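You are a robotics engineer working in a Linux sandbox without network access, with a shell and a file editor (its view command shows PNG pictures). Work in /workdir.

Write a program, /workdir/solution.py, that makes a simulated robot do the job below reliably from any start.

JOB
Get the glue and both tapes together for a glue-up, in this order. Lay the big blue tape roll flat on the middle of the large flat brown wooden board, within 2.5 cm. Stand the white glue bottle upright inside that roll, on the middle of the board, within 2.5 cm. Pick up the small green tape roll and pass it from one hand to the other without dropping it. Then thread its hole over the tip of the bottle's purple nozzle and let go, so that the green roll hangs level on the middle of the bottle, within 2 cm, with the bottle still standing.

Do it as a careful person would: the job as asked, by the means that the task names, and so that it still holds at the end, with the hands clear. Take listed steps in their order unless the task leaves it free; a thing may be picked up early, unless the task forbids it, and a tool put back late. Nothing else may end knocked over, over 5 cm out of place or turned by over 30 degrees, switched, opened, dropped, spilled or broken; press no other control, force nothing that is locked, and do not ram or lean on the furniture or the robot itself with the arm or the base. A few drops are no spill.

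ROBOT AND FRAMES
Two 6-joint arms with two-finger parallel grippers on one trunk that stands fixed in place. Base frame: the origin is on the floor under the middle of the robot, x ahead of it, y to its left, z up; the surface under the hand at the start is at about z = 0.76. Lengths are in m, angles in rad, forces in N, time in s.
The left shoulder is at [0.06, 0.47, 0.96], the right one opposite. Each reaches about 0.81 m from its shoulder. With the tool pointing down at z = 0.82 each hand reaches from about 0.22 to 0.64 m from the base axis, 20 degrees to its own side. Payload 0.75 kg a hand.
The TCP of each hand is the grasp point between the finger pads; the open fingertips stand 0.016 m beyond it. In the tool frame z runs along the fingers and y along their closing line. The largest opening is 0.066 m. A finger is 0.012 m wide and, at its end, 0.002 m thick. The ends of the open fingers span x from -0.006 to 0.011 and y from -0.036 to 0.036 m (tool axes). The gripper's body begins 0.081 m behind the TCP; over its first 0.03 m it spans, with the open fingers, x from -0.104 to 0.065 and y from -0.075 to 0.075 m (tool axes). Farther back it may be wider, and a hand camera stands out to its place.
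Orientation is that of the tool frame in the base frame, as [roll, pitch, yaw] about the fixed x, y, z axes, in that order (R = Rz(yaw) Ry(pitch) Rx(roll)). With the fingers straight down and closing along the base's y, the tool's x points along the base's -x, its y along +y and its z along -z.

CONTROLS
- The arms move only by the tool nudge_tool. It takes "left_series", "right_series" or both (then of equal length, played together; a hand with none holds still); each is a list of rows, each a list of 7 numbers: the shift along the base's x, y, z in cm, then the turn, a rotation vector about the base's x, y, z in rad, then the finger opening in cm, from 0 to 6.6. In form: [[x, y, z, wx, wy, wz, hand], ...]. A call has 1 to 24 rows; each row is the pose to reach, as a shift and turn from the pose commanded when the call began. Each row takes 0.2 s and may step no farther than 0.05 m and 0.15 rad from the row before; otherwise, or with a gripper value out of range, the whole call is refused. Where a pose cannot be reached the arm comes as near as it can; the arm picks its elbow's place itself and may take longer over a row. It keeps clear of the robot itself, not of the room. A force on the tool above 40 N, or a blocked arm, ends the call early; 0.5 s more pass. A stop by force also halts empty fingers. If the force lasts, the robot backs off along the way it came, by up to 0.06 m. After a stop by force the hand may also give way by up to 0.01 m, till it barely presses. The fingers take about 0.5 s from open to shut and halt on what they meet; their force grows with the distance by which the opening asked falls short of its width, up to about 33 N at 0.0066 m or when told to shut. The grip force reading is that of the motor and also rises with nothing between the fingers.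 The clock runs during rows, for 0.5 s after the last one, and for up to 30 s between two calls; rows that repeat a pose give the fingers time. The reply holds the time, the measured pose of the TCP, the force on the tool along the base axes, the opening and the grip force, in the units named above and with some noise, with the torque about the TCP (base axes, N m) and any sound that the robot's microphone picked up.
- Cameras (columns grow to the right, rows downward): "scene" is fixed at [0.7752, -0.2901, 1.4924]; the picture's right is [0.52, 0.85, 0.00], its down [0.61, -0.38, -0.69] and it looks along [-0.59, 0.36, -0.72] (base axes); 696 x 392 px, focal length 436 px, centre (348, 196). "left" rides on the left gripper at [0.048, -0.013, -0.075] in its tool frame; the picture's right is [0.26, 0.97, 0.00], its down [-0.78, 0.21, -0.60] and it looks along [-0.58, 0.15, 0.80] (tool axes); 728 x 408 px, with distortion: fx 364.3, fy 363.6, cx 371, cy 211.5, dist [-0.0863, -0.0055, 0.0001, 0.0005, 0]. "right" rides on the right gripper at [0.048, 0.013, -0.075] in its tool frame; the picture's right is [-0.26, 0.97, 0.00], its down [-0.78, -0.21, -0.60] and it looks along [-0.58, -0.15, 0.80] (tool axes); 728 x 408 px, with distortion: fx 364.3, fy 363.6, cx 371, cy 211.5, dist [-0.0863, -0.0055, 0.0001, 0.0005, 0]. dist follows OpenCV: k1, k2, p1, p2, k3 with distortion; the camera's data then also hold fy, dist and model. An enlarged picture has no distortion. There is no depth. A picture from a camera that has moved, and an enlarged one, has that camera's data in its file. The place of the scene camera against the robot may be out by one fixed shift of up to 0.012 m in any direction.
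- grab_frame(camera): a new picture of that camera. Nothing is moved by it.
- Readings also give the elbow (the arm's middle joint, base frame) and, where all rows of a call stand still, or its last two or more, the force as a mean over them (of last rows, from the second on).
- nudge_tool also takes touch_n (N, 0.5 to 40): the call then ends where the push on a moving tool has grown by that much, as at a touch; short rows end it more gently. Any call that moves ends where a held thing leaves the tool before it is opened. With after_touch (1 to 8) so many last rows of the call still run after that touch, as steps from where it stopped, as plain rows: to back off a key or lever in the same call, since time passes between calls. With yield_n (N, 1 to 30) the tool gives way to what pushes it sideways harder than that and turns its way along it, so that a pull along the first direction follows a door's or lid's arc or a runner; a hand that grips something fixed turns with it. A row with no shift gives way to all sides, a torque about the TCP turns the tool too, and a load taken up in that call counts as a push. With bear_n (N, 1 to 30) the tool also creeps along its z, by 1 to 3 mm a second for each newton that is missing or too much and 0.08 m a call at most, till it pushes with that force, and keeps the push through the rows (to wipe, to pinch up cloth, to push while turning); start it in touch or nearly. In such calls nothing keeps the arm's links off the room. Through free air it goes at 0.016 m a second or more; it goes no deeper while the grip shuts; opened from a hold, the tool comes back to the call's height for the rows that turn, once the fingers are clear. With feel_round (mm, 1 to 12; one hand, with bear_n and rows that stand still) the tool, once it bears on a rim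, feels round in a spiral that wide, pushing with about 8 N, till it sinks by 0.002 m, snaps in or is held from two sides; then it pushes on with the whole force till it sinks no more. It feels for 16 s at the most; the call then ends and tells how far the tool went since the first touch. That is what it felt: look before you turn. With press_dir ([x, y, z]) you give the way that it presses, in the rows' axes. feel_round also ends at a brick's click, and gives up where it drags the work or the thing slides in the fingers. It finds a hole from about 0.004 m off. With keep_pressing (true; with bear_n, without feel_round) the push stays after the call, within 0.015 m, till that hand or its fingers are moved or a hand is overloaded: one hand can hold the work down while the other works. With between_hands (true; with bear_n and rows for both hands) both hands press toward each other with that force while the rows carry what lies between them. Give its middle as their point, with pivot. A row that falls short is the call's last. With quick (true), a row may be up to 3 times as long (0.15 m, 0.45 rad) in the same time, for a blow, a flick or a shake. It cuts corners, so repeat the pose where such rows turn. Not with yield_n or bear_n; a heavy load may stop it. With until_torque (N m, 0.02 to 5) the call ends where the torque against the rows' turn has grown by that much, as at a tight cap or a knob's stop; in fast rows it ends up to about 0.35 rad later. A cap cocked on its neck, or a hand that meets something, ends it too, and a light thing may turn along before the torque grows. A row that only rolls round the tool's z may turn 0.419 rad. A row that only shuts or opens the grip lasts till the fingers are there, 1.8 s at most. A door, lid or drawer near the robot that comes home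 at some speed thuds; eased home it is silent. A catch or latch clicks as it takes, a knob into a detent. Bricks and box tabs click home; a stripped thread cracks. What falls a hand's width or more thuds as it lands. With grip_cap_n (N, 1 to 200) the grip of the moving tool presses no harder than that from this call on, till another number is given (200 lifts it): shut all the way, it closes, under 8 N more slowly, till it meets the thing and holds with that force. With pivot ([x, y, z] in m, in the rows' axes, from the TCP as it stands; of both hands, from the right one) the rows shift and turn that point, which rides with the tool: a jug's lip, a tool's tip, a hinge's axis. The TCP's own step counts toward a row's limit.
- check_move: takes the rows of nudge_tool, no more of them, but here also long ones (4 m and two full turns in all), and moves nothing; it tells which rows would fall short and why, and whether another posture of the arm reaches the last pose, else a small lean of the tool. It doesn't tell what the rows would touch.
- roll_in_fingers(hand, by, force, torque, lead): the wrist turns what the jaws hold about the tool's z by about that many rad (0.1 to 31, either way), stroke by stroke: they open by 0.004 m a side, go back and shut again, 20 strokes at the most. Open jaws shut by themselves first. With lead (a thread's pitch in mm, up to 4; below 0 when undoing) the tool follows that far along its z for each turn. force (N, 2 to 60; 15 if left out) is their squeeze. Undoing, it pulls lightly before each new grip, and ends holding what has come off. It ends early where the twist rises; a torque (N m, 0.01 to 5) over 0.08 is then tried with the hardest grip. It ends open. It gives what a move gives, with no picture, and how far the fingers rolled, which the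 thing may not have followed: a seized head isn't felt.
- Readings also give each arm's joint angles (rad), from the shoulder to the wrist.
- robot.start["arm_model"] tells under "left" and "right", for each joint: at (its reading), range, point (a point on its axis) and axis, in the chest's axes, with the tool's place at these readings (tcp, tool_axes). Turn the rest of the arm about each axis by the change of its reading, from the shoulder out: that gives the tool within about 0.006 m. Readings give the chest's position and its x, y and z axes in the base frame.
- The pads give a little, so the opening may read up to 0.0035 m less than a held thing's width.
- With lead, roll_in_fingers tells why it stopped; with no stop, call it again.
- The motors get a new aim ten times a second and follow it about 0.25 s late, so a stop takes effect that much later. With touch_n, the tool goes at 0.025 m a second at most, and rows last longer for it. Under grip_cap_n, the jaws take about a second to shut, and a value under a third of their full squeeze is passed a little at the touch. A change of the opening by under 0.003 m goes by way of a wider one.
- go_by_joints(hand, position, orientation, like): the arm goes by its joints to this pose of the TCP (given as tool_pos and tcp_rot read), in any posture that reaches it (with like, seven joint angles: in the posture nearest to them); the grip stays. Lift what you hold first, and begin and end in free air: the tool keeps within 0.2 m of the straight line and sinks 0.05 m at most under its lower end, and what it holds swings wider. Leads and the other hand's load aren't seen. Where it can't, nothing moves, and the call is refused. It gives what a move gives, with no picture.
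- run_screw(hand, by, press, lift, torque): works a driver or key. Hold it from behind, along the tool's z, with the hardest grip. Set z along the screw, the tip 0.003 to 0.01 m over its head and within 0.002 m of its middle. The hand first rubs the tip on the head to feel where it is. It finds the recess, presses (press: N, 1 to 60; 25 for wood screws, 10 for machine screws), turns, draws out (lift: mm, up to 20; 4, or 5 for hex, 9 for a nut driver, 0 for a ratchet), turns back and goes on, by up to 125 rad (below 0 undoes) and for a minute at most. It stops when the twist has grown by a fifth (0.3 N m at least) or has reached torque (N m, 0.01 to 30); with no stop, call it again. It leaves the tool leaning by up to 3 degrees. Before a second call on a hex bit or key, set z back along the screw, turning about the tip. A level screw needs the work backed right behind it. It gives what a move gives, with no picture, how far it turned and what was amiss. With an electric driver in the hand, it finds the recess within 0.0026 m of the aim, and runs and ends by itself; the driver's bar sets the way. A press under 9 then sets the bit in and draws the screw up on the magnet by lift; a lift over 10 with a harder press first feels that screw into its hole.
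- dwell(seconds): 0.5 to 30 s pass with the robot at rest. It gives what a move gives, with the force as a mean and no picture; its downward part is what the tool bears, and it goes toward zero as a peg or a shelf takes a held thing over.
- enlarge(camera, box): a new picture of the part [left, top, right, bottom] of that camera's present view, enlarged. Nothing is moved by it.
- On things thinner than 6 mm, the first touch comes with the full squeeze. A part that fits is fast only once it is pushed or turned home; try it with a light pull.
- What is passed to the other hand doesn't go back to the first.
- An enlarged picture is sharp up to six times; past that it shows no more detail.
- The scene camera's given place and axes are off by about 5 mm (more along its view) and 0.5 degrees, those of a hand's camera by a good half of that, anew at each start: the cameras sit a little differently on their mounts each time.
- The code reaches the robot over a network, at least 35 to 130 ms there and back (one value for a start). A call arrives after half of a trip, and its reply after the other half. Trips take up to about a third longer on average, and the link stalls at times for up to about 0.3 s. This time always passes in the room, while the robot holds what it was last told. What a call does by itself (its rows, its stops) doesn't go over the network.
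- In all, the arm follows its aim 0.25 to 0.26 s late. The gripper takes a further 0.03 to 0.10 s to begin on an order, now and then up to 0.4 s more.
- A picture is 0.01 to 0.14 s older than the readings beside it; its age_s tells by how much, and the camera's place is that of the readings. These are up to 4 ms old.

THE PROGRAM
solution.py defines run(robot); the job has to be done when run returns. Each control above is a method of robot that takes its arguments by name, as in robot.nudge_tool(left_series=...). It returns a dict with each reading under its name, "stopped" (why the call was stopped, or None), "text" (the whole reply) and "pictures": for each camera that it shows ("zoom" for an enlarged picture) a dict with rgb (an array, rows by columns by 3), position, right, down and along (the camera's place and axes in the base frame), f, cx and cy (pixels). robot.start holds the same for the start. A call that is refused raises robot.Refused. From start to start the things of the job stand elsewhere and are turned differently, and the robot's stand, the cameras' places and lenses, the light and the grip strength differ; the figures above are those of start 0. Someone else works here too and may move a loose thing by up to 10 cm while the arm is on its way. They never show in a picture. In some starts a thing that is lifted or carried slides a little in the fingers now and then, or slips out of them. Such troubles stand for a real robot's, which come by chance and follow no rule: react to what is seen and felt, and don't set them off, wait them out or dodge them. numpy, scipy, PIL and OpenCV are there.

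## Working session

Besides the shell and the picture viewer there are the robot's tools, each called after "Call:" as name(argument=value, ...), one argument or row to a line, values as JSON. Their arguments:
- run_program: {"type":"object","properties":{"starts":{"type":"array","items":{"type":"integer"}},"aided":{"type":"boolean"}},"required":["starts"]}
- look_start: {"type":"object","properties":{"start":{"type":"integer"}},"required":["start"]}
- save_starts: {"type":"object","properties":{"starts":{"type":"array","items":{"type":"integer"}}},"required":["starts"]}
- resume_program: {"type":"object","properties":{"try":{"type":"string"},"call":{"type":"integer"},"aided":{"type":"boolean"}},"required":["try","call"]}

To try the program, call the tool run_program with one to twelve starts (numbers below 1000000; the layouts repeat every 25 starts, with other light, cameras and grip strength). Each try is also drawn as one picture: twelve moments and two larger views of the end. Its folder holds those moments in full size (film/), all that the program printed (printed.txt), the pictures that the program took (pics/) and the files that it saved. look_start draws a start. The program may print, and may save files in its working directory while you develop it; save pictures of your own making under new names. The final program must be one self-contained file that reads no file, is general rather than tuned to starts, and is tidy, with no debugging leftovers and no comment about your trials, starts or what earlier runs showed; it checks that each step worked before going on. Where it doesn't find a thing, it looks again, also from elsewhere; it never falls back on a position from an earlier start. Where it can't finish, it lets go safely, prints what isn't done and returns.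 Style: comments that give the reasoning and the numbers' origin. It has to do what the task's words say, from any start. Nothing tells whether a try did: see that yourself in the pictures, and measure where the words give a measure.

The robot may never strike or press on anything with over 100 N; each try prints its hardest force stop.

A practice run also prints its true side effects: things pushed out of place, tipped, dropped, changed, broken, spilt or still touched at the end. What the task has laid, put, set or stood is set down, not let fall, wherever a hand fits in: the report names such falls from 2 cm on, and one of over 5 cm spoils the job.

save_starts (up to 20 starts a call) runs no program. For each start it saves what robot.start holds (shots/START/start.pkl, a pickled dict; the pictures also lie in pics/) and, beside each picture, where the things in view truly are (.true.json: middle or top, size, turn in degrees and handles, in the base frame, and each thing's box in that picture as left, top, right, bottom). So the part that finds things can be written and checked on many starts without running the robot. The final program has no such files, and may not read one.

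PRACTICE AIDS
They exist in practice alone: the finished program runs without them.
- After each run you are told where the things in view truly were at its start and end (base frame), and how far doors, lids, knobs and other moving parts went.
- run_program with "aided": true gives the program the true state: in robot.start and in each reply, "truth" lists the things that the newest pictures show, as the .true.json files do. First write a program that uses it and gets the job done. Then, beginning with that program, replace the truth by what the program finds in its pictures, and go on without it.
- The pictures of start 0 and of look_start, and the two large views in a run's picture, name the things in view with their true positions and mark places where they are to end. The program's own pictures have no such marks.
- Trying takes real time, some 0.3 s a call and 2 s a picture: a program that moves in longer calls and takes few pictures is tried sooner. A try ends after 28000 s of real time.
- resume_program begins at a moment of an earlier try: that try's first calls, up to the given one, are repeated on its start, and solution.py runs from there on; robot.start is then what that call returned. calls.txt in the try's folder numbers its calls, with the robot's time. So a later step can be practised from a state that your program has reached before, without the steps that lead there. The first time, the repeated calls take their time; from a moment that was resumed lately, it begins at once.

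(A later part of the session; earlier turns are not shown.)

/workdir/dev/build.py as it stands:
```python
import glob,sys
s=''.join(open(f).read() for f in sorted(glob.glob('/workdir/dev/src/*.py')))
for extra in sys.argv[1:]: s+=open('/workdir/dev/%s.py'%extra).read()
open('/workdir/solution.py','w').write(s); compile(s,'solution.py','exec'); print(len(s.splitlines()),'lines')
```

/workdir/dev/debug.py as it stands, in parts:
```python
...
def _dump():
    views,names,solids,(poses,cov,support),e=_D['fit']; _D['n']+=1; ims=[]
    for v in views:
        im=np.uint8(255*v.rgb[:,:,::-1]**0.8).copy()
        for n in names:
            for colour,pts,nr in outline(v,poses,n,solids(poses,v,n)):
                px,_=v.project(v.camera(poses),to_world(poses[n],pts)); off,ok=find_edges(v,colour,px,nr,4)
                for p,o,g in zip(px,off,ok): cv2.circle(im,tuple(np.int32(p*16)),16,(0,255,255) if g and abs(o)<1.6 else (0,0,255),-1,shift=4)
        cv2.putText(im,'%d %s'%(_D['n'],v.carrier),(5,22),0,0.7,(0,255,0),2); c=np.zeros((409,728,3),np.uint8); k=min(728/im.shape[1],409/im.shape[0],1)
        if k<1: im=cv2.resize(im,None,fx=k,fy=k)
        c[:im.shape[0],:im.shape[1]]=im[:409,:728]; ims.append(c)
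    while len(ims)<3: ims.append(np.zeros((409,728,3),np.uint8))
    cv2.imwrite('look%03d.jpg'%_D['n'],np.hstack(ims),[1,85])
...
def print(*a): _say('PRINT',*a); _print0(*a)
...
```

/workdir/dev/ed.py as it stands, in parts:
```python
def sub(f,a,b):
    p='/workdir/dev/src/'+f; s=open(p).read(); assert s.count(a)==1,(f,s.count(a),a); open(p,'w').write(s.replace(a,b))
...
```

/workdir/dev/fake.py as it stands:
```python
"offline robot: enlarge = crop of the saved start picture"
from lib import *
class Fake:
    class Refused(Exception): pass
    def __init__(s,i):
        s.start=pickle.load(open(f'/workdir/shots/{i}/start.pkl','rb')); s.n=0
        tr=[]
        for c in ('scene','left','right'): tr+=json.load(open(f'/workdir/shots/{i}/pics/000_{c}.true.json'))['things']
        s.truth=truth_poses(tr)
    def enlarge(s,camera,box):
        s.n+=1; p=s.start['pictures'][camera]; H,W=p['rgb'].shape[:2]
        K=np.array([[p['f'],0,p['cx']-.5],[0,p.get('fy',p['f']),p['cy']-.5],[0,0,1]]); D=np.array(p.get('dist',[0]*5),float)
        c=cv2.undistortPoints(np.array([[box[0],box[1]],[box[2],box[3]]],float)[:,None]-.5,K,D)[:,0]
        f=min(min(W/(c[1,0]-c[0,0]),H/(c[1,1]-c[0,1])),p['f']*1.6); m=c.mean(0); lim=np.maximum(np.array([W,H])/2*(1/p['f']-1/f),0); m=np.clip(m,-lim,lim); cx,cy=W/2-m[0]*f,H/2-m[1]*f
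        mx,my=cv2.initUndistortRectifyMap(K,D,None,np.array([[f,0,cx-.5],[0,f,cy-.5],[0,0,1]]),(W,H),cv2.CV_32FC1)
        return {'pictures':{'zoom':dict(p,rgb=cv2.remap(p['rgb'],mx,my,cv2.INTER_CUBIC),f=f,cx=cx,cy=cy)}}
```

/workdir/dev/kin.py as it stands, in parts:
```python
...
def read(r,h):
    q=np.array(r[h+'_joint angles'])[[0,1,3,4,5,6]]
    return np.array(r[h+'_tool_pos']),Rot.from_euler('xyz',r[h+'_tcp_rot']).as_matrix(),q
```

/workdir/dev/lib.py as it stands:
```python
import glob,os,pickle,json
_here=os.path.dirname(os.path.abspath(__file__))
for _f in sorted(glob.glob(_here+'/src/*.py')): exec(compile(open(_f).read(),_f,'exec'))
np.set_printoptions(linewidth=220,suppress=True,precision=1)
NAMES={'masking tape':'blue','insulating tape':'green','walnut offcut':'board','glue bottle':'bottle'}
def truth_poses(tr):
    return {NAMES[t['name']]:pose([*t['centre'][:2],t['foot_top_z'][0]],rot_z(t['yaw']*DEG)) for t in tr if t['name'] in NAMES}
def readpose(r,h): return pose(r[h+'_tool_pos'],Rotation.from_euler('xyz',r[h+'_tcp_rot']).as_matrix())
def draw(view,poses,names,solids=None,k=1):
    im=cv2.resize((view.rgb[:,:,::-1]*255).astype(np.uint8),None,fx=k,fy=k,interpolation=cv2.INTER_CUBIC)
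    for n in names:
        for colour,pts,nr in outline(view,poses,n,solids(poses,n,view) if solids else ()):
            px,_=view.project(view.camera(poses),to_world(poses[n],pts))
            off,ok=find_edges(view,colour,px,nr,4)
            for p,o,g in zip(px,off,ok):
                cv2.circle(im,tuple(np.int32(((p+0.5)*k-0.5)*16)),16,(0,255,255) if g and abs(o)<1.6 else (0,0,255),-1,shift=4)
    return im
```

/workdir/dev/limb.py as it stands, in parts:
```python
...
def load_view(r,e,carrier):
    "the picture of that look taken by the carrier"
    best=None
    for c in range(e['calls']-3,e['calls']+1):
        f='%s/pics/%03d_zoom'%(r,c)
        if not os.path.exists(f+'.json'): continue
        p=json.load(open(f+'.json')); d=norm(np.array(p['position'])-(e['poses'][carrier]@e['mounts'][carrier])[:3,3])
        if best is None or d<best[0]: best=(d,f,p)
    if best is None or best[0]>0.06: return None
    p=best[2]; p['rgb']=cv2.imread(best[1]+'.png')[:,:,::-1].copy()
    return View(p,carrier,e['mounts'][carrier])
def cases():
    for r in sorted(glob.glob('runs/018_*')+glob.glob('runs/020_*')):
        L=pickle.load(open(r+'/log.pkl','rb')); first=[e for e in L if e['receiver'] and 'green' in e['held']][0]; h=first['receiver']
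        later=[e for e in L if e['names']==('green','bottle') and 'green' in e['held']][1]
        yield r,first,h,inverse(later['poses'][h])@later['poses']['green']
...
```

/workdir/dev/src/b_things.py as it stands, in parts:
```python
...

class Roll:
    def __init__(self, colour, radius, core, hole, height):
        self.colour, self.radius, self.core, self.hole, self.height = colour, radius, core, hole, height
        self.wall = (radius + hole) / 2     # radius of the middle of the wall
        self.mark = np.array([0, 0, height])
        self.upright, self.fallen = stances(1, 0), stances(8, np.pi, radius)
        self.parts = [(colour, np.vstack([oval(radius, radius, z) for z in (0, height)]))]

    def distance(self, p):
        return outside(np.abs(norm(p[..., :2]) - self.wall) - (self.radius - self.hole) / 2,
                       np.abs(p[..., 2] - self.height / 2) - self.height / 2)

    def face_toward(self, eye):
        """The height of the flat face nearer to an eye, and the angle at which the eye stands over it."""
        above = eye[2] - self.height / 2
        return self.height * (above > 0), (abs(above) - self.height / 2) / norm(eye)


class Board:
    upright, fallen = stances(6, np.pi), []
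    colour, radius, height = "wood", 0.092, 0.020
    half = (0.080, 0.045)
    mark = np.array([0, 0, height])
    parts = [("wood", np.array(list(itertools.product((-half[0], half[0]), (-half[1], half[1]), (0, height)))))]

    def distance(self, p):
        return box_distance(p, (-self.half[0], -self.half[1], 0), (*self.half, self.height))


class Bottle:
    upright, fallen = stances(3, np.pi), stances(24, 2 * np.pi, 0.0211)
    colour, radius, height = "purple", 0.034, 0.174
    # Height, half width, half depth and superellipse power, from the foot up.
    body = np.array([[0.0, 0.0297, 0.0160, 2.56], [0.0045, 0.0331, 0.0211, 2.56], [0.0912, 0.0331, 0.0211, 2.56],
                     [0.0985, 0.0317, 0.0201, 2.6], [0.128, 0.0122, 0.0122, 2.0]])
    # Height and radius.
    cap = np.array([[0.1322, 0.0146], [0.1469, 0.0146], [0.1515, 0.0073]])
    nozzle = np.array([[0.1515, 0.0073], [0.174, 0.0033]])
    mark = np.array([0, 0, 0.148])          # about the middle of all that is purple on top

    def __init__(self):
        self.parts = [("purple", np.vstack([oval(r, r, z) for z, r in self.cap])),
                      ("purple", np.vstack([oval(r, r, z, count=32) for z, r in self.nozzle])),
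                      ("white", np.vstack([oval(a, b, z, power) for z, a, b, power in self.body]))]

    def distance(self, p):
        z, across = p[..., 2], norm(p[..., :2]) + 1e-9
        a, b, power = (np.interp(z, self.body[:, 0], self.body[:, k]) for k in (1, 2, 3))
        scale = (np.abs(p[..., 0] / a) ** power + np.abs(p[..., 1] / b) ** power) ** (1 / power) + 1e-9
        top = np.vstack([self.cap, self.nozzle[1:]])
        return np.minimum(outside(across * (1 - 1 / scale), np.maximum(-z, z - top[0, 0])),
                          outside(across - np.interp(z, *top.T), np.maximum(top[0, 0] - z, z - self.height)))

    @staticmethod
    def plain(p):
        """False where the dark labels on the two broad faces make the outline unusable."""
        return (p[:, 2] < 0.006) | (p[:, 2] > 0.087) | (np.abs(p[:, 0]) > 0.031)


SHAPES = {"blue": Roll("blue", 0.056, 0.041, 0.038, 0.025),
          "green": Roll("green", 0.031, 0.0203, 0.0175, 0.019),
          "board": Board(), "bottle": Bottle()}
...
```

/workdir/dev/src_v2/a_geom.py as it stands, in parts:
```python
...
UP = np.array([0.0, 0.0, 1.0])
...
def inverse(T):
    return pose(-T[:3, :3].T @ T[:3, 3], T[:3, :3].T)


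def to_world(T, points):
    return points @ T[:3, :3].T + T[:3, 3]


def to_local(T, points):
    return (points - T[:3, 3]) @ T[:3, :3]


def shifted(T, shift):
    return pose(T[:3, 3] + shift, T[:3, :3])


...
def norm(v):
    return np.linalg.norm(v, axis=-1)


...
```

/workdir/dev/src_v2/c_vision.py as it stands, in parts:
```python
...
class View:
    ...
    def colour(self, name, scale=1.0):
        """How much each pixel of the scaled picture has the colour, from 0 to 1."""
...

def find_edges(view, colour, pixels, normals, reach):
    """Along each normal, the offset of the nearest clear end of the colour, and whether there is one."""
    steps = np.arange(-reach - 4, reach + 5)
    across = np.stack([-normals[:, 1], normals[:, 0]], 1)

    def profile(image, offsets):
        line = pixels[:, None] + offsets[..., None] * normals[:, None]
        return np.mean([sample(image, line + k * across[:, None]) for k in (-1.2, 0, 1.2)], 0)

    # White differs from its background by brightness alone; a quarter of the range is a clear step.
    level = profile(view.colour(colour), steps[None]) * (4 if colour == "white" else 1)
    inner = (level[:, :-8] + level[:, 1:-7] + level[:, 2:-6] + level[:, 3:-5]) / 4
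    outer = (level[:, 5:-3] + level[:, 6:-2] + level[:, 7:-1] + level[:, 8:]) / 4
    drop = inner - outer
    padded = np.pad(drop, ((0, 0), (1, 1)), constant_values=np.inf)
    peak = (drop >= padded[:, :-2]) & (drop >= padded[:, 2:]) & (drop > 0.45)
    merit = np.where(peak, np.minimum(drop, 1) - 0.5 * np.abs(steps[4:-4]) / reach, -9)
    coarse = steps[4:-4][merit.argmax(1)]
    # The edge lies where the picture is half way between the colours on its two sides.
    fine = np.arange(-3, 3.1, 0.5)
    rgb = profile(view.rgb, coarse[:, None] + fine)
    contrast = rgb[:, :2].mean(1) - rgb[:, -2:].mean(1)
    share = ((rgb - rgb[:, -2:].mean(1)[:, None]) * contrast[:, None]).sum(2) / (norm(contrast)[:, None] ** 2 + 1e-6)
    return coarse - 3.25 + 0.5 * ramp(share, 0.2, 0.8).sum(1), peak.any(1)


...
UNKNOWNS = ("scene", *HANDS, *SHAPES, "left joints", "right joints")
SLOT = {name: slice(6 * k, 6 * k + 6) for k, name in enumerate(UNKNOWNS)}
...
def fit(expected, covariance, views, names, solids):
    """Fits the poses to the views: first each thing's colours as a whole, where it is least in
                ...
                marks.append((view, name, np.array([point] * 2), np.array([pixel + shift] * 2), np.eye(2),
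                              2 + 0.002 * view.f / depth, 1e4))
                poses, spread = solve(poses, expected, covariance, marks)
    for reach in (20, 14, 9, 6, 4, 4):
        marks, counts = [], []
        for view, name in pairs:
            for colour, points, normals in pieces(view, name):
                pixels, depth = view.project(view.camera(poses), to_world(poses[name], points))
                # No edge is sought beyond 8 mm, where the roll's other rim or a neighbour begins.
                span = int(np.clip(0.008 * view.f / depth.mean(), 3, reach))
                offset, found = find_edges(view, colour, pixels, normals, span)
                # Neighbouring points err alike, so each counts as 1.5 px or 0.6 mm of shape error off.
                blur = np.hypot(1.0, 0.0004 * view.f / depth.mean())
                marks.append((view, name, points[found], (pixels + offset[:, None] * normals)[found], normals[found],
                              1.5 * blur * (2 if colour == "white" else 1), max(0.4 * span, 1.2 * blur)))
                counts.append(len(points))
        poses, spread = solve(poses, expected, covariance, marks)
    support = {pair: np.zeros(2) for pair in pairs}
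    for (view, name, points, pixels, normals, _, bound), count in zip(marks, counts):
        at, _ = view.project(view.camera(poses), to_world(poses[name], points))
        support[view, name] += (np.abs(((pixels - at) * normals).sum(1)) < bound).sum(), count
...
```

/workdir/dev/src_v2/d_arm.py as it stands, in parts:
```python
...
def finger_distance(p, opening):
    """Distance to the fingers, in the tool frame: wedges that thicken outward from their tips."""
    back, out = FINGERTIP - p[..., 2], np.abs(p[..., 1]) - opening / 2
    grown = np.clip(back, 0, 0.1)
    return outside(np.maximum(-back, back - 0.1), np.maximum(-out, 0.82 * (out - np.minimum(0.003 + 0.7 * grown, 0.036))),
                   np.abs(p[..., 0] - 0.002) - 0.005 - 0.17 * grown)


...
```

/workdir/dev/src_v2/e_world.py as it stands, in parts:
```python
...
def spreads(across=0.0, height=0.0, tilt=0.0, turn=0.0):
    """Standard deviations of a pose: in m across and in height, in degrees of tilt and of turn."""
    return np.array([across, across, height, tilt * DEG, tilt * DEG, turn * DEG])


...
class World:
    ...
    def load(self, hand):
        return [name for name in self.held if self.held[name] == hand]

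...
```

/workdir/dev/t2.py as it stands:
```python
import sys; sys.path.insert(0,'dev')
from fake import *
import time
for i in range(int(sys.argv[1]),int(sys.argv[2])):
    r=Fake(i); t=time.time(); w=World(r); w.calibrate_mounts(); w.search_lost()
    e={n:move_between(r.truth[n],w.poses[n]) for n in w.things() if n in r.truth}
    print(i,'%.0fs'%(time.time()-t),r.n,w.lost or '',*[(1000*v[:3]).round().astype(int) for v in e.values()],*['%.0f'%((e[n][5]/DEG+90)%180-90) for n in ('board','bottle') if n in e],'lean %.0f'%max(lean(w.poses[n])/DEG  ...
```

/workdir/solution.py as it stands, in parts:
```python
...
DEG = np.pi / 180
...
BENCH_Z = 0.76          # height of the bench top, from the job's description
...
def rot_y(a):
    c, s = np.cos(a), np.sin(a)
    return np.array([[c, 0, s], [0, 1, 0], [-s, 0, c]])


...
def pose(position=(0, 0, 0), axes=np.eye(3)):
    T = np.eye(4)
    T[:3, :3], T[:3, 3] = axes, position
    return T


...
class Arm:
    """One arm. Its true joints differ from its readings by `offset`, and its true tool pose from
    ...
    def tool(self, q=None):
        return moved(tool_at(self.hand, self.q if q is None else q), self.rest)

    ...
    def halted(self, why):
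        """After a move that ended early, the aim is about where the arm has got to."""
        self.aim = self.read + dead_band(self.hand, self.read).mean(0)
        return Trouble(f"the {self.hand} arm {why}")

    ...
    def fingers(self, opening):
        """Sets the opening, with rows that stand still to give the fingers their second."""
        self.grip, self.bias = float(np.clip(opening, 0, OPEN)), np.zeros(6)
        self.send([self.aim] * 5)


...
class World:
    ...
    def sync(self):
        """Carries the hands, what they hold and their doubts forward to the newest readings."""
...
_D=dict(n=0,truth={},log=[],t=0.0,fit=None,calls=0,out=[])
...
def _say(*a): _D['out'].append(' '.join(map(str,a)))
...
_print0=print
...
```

```bash
cd /workdir; python3 - <<'EOF'
s=open('dev/limb.py').read()
s=s.replace("""        f='%s/pics/%03d_zoom'%(r,c)
        if not os.path.exists(f+'.json'): continue
""","""        f=dict(zip([int(l.split()[0]) for l in open(r+'/calls.txt') if 'enlarge' in l],sorted(glob.glob(r+'/pics/*zoom.png')))).get(c,'x.png')[:-4]
        if not os.path.exists(f+'.json'): continue
""")
open('dev/limb.py','w').write(s)
EOF
rm dev/t.png; python3 dev/limb.py && echo ok
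```

```text
ok
```

View /workdir/dev/t.png

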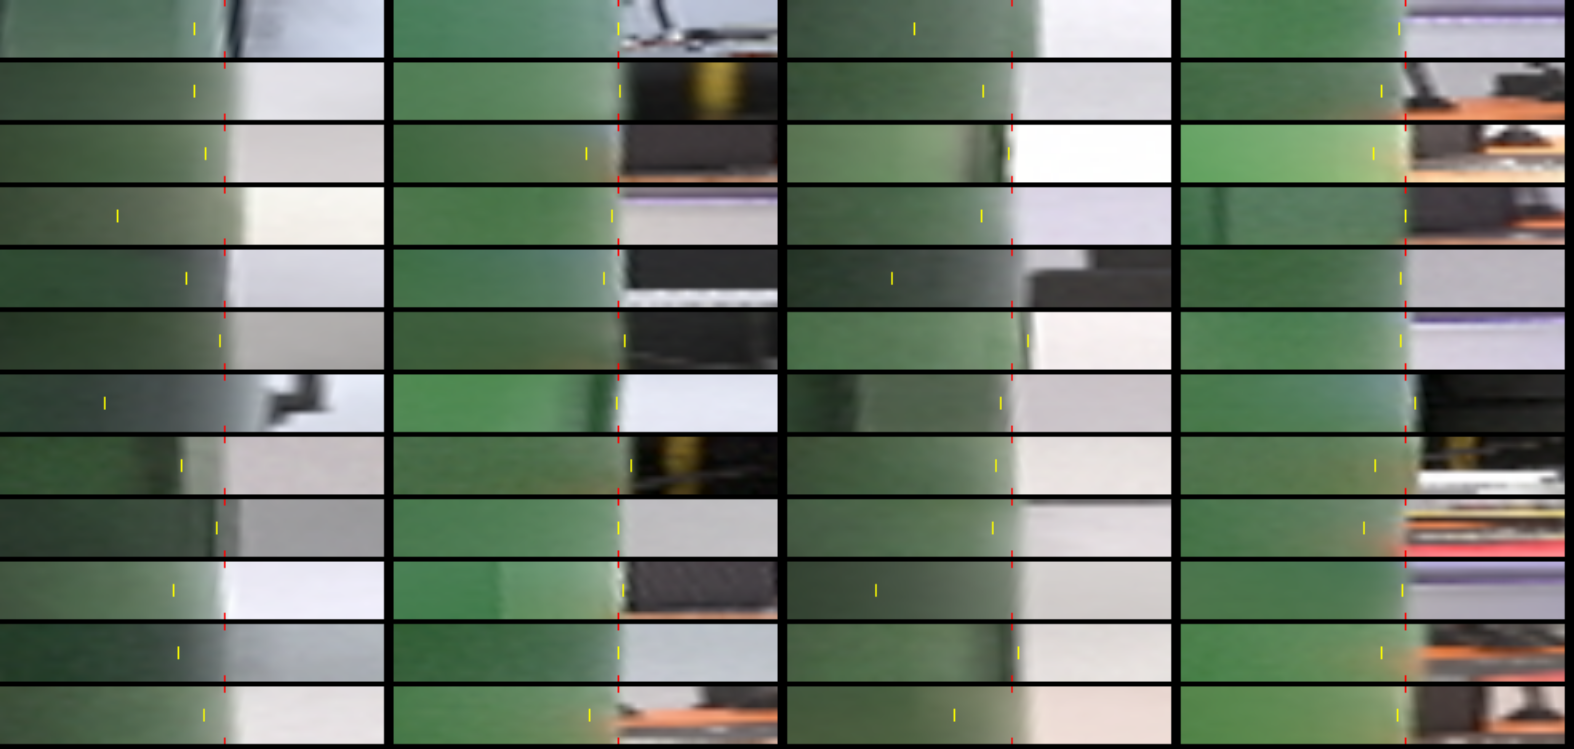

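```bash
cd /workdir; cat > dev/limb2.py <<'EOF'
import sys; sys.path.insert(0,'dev')
from limb import *
import lib
out=[]
for r,e,h,G in cases():
    L=pickle.load(open(r+'/log.pkl','rb')); res=[]
    v=load_view(r,e,h)
    for dz in (-0.004,0,0.004):
        poses=dict(e['poses']); poses['green']=poses[h]@shifted(G,[0,0,dz])
        cov=1e-10*np.eye(6*len(UNKNOWNS)); cov[SLOT['green'],SLOT['green']]=np.diag(spreads(.005,.005,1,1)**2)
        sol=lambda poses,view,name:[lambda p:finger_distance(to_local(poses[h],p),e['width'][h])-0.001]
        p,c,s=fit(poses,cov,[v],['green'],sol); d=to_world(inverse(p[h])@p['green'],UP*0.0095)-to_world(G,UP*0.0095); res.append(1000*d[2])
    out.append(res); print(r[5:],np.array(res),list(s.values())[0],end=' | ')
out=np.array(out); print('\nmean',out.mean(0),'sd',out.std(0),'max',np.abs(out).max(0))
EOF
python3 dev/limb2.py
cat > /tmp/e.py <<'EOF'
import sys; sys.path.insert(0,'dev')
from ed import *
sub('c_vision.py','''def find_edges(view, colour, pixels, normals, reach):
    """Along each normal, the offset of the nearest clear end of the colour, and whether there is one."""
''','''def find_edges(view, colour, pixels, normals, reach, fade):
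    """Along each normal, the offset of the nearest clear end of the colour, and whether there is one.
    Where the colour may fade out early (by `fade` pixels), the end is a sharp step soon after it."""
''')
sub('c_vision.py','''    drop = inner - outer
''','''    rgb = profile(view.rgb, steps[None])
    deeper = profile(view.colour(colour), steps[4:-4] - fade[:, None])
    drop = np.where(fade[:, None] > 0, 4 * norm(rgb[:, 6:-2] - rgb[:, 2:-6]) * (np.maximum(inner, deeper) - outer), inner - outer)
''')
sub('c_vision.py','''                # No edge is sought beyond 8 mm, where the roll's other rim or a neighbour begins.
                span = int(np.clip(0.008 * view.f / depth.mean(), 3, reach))
                offset, found = find_edges(view, colour, pixels, normals, span)
''','''                scale = view.f / depth.mean()
                # No edge is sought beyond 8 mm, where the roll's other rim or a neighbour begins.
                span = int(np.clip(0.008 * scale, 3, reach))
                offset, found = find_edges(view, colour, pixels, normals, span, SHAPES[name].fade(points) * scale)
''')
sub('c_vision.py','blur = np.hypot(1.0, 0.0004 * view.f / depth.mean())','blur = np.hypot(1.0, 0.0004 * scale)')
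sub('b_things.py','''class Roll:
''','''class Shape:
    def fade(self, p):
        """How far short of these points of the outline the colour may end."""
        return np.zeros(len(p))


class Roll(Shape):
''')
sub('b_things.py','''    def face_toward(self, eye):''','''    def fade(self, p):
        """The glossy side mirrors the room for the last 5 mm before it turns out of sight."""
        return 0.005 * (np.abs(p[:, 2] - self.height / 2) < 0.49 * self.height)

    def face_toward(self, eye):''')
sub('b_things.py','class Board:','class Board(Shape):')
sub('b_things.py','class Bottle:','class Bottle(Shape):')
EOF
python3 /tmp/e.py; sed -i 's/find_edges(v,colour,px,nr,4)/find_edges(v,colour,px,nr,4,SHAPES[n].fade(pts)*v.f\/_.mean())/' dev/debug.py; python3 dev/limb2.py
```

```text
018_start10 [1.9 1.8 2.4] [64. 66.] | 018_start12 [1.5 1.6 1.6] [61. 65.] | 018_start13 [2.3 2.5 2.5] [65. 65.] | 018_start14 [3.  3.  3.5] [50. 64.] | 018_start15 [2.1 2.9 2.2] [40. 64.] | 018_start16 [0.2 0.3 0.4] [56. 63.] | 018_start17 [-3.5  8.2  8.3] [53. 64.] | 018_start18 [1.9 2.  2.1] [51. 61.] | 018_start2 [0.3 0.3 0.4] [63. 65.] | 018_start6 [2.7 2.8 3. ] [63. 65.] | 018_start8 [2.6 2.8 2.9] [57. 65.] | 018_start9 [2.3 2.3 2.5] [57. 66.] | 020_start19 [-2.1  2.7  3.8] [46. 66.] | 020_start20 [2.3 2.5 2.6] [53. 61.] | 020_start21 [1.6 1.7 4.4] [53. 60.] | 020_start22 [1.6 1.7 1.9] [61. 62.] | 020_start23 [-2.9  0.4  8.2] [51. 66.] | 020_start24 [-0.7 -0.3 -0.4] [55. 60.] | 020_start25 [0.3 0.3 0.3] [60. 66.] | 020_start28 [2.3 2.4 2.6] [56. 63.] | 020_start29 [1.5 1.5 1.7] [58. 62.] | 020_start30 [-0.   0.   0.1] [47. 67.] | 020_start36 [-1.4 -1.2 -1. ] [49. 62.] | 020_start43 [6.  6.4 6.4] [55. 63.] | 
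mean [1.1 2.  2.6] sd [2.1 2.  2.3] max [6.  8.2 8.3]
018_start10 [-1.6 -0.5 -0.2] [61. 66.] | 018_start12 [-1.  -1.  -0.9] [63. 66.] | 018_start13 [-0.5 -0.4 -0.3] [57. 65.] | 018_start14 [-1.1 -1.1 -1. ] [54. 64.] | 018_start15 [-0.4  0.6  0.8] [45. 63.] | 018_start16 [-0.5 -0.5 -0.4] [60. 63.] | 018_start17 [-3.5 -0.8 -0.7] [53. 66.] | 018_start18 [-0.5 -0.4  2.1] [57. 61.] | 018_start2 [-0.4 -0.3 -0.3] [66. 66.] | 018_start6 [0.1 0.2 0.2] [63. 64.] | 018_start8 [-0.   0.1  0.1] [55. 65.] | 018_start9 [-0.3 -0.3 -0.2] [64. 66.] | 020_start19 [-1.5 -1.5 -1.4] [57. 66.] | 020_start20 [-0.3 -0.2 -0.2] [58. 62.] | 020_start21 [-0.1 -0.   0. ] [61. 63.] | 020_start22 [0.2 0.3 0.5] [59. 61.] | 020_start23 [-4.  -0.6 -0.5] [57. 65.] | 020_start24 [-1.1 -1.1 -1. ] [57. 62.] | 020_start25 [-0.2 -0.2 -0.1] [64. 66.] | 020_start28 [-0.8 -0.7 -0.7] [61. 63.] | 020_start29 [-0.2 -0.1 -0. ] [58. 61.] | 020_start30 [-0.4 -0.4 -0.3] [56. 67.] | 020_start36 [-1.4 -1.3 -1.2] [60. 62.] | 020_start43 [-1.2 -1.1 -1.1] [58. 63.] | 
mean [-0.9 -0.5 -0.3] sd [1.  0.5 0.7] max [4.  1.5 2.1]
```

```bash
cd /workdir
cat > dev/mkdrop.py <<'EOF'
"python3 dev/mkdrop.py 3:blue:lift:0.8 ... : debug build whose fingers let a thing go at that moment (things: blue bottle giver taker; phases: lift carry hover; 'slide' variants perturb the belief)"
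import sys,os,json,glob
os.system('python3 /workdir/dev/build.py debug')
tab=[]
for a in sys.argv[1:]:
    s,thing,phase,frac=a.split(':'); import pickle
    st=pickle.load(open('/workdir/shots/%d/start.pkl'%(int(s)%25),'rb'))
    tr=[t for f in glob.glob('/workdir/shots/%d/pics/*.true.json'%(int(s)%25)) for t in (lambda j:j if isinstance(j,list) else j['things'])(json.load(open(f))) if t['name']=='walnut offcut'][0]
    tab.append((tr['centre'][:2],thing,phase,float(frac)))
open('/workdir/solution.py','a').write('''
_TAB=%r
_D['phase']=None
def _ph(cls,name,phase):
    f0=getattr(cls,name)
    def f(self,*a,**k):
        r=f0(self,*a,**k); _D['phase']=phase; return r
    setattr(cls,name,f)
_ph(Job,'take','lift'); _ph(Job,'fetch','carry'); _ph(Job,'hand_over','carry'); _ph(Job,'carry','hover')
_follow0=Arm.follow
def _follow(self,path,speed):
    j=_D['job']; load=j.world.load(self.hand)
    if 'plan' not in _D:
        b=[t for t in self.robot.start['truth'] if t['name']=='walnut offcut'][0]['centre'][:2]
        _D['plan']=list(min(_TAB,key=lambda t:norm(np.array(t[0])-b))[1:]); _print0('plan',_D['plan'])
    thing,phase,frac=_D['plan']
    who=load and (load[0] if load[0]!='green' else 'taker' if j.receiver else 'giver')
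    if who!=thing or phase.rstrip('S')!=_D['phase'] or (thing=='taker' and self is not j.receiver) or (phase.startswith('carry') and norm(self.tool(path[-1])[:3,3]-self.tool()[:3,3])<0.05): return _follow0(self,path,speed)
    _D['plan'][0]='none'
    if phase.endswith('S'):
        _follow0(self,path,speed); j.world.sync(); T=self.tool(); n=load[0]
        j.world.poses[n]=T@pose([0.003*frac,0,0.006*frac],rot_y(12*DEG*frac))@inverse(T)@j.world.poses[n]; _say('PRINT slide'); return
    k=max(1,int(round(frac*(len(path)-1))))
    _follow0(self,path[:k+1],speed); j.world.sync(); _say('PRINT drop at z %%.0f mm'%%(1000*(j.world.poses[load[0]][2,3]-BENCH_Z)))
    self.fingers(self.width+0.012); self.fingers(0)
    raise self.halted('stopped: the held thing left the tool')
Arm.follow=_follow
'''%tab)
EOF
python3 dev/t2.py 0 25 2>&1 | tail -8 | cut -c1-200; head -c 300 shots/3/pics/000_scene.true.json; echo; python3 dev/mkdrop.py 100:blue:lift:0.8 101:blue:carry:0.5 103:bottle:lift:0.3 104:bottle:lift:1 105:bottle:carry:0.4 106:giver:lift:1 108:giver:carry:0.8 109:taker:carry:0.3 110:taker:carry:0.8 111:taker:hover:1 112:bottle:carryS:1 113:blue:carryS:1
```

```text
17 2s 16  [-1  1  0] [-3  2  0] [-3  0  0] [-2 -1  0] -0 1 lean 0
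18 2s 15  [5 1 0] [3 3 0] [3 0 0] [3 0 0] -1 -2 lean 0
19 1s 17  [1 0 0] [5 3 0] [-1  3  0] [-2 -1  0] 1 1 lean 0
20 2s 16  [-3 -4  0] [-4  0  0] [-6 -4 -1] [-3 -8  0] -1 0 lean 0
21 2s 17  [ 0 -2  0] [-1  1  0] [-3 -3 -1] [-1 -4  0] 0 0 lean 0
22 1s 17  [-3  3  0] [-3  4  0] [-5  3  0] [-5  4  0] -0 -1 lean 0
23 1s 16  [-1 -3  0] [ 0 -2  0] [-1 -2  0] [-2 -3  0] -0 2 lean 0
24 2s 15  [-1  0  0] [-3  1  0] [-3 -3 -1] [-1 -3  0] -0 -3 lean 0
{"time_s": 0.0, "things": [{"name": "masking tape", "centre": [0.328, 0.019, 0.772], "size": [0.112, 0.112, 0.025], "yaw": 46.0, "tilt": 0, "foot_top_z": [0.76, 0.785], "box": [360, 205, 409, 247]}, {"name": "walnut offcut", "centre": [0.56, -0.022, 0.77], "size": [0.16, 0.09, 0.02], "yaw": 75.0, "t
1737 lines
```

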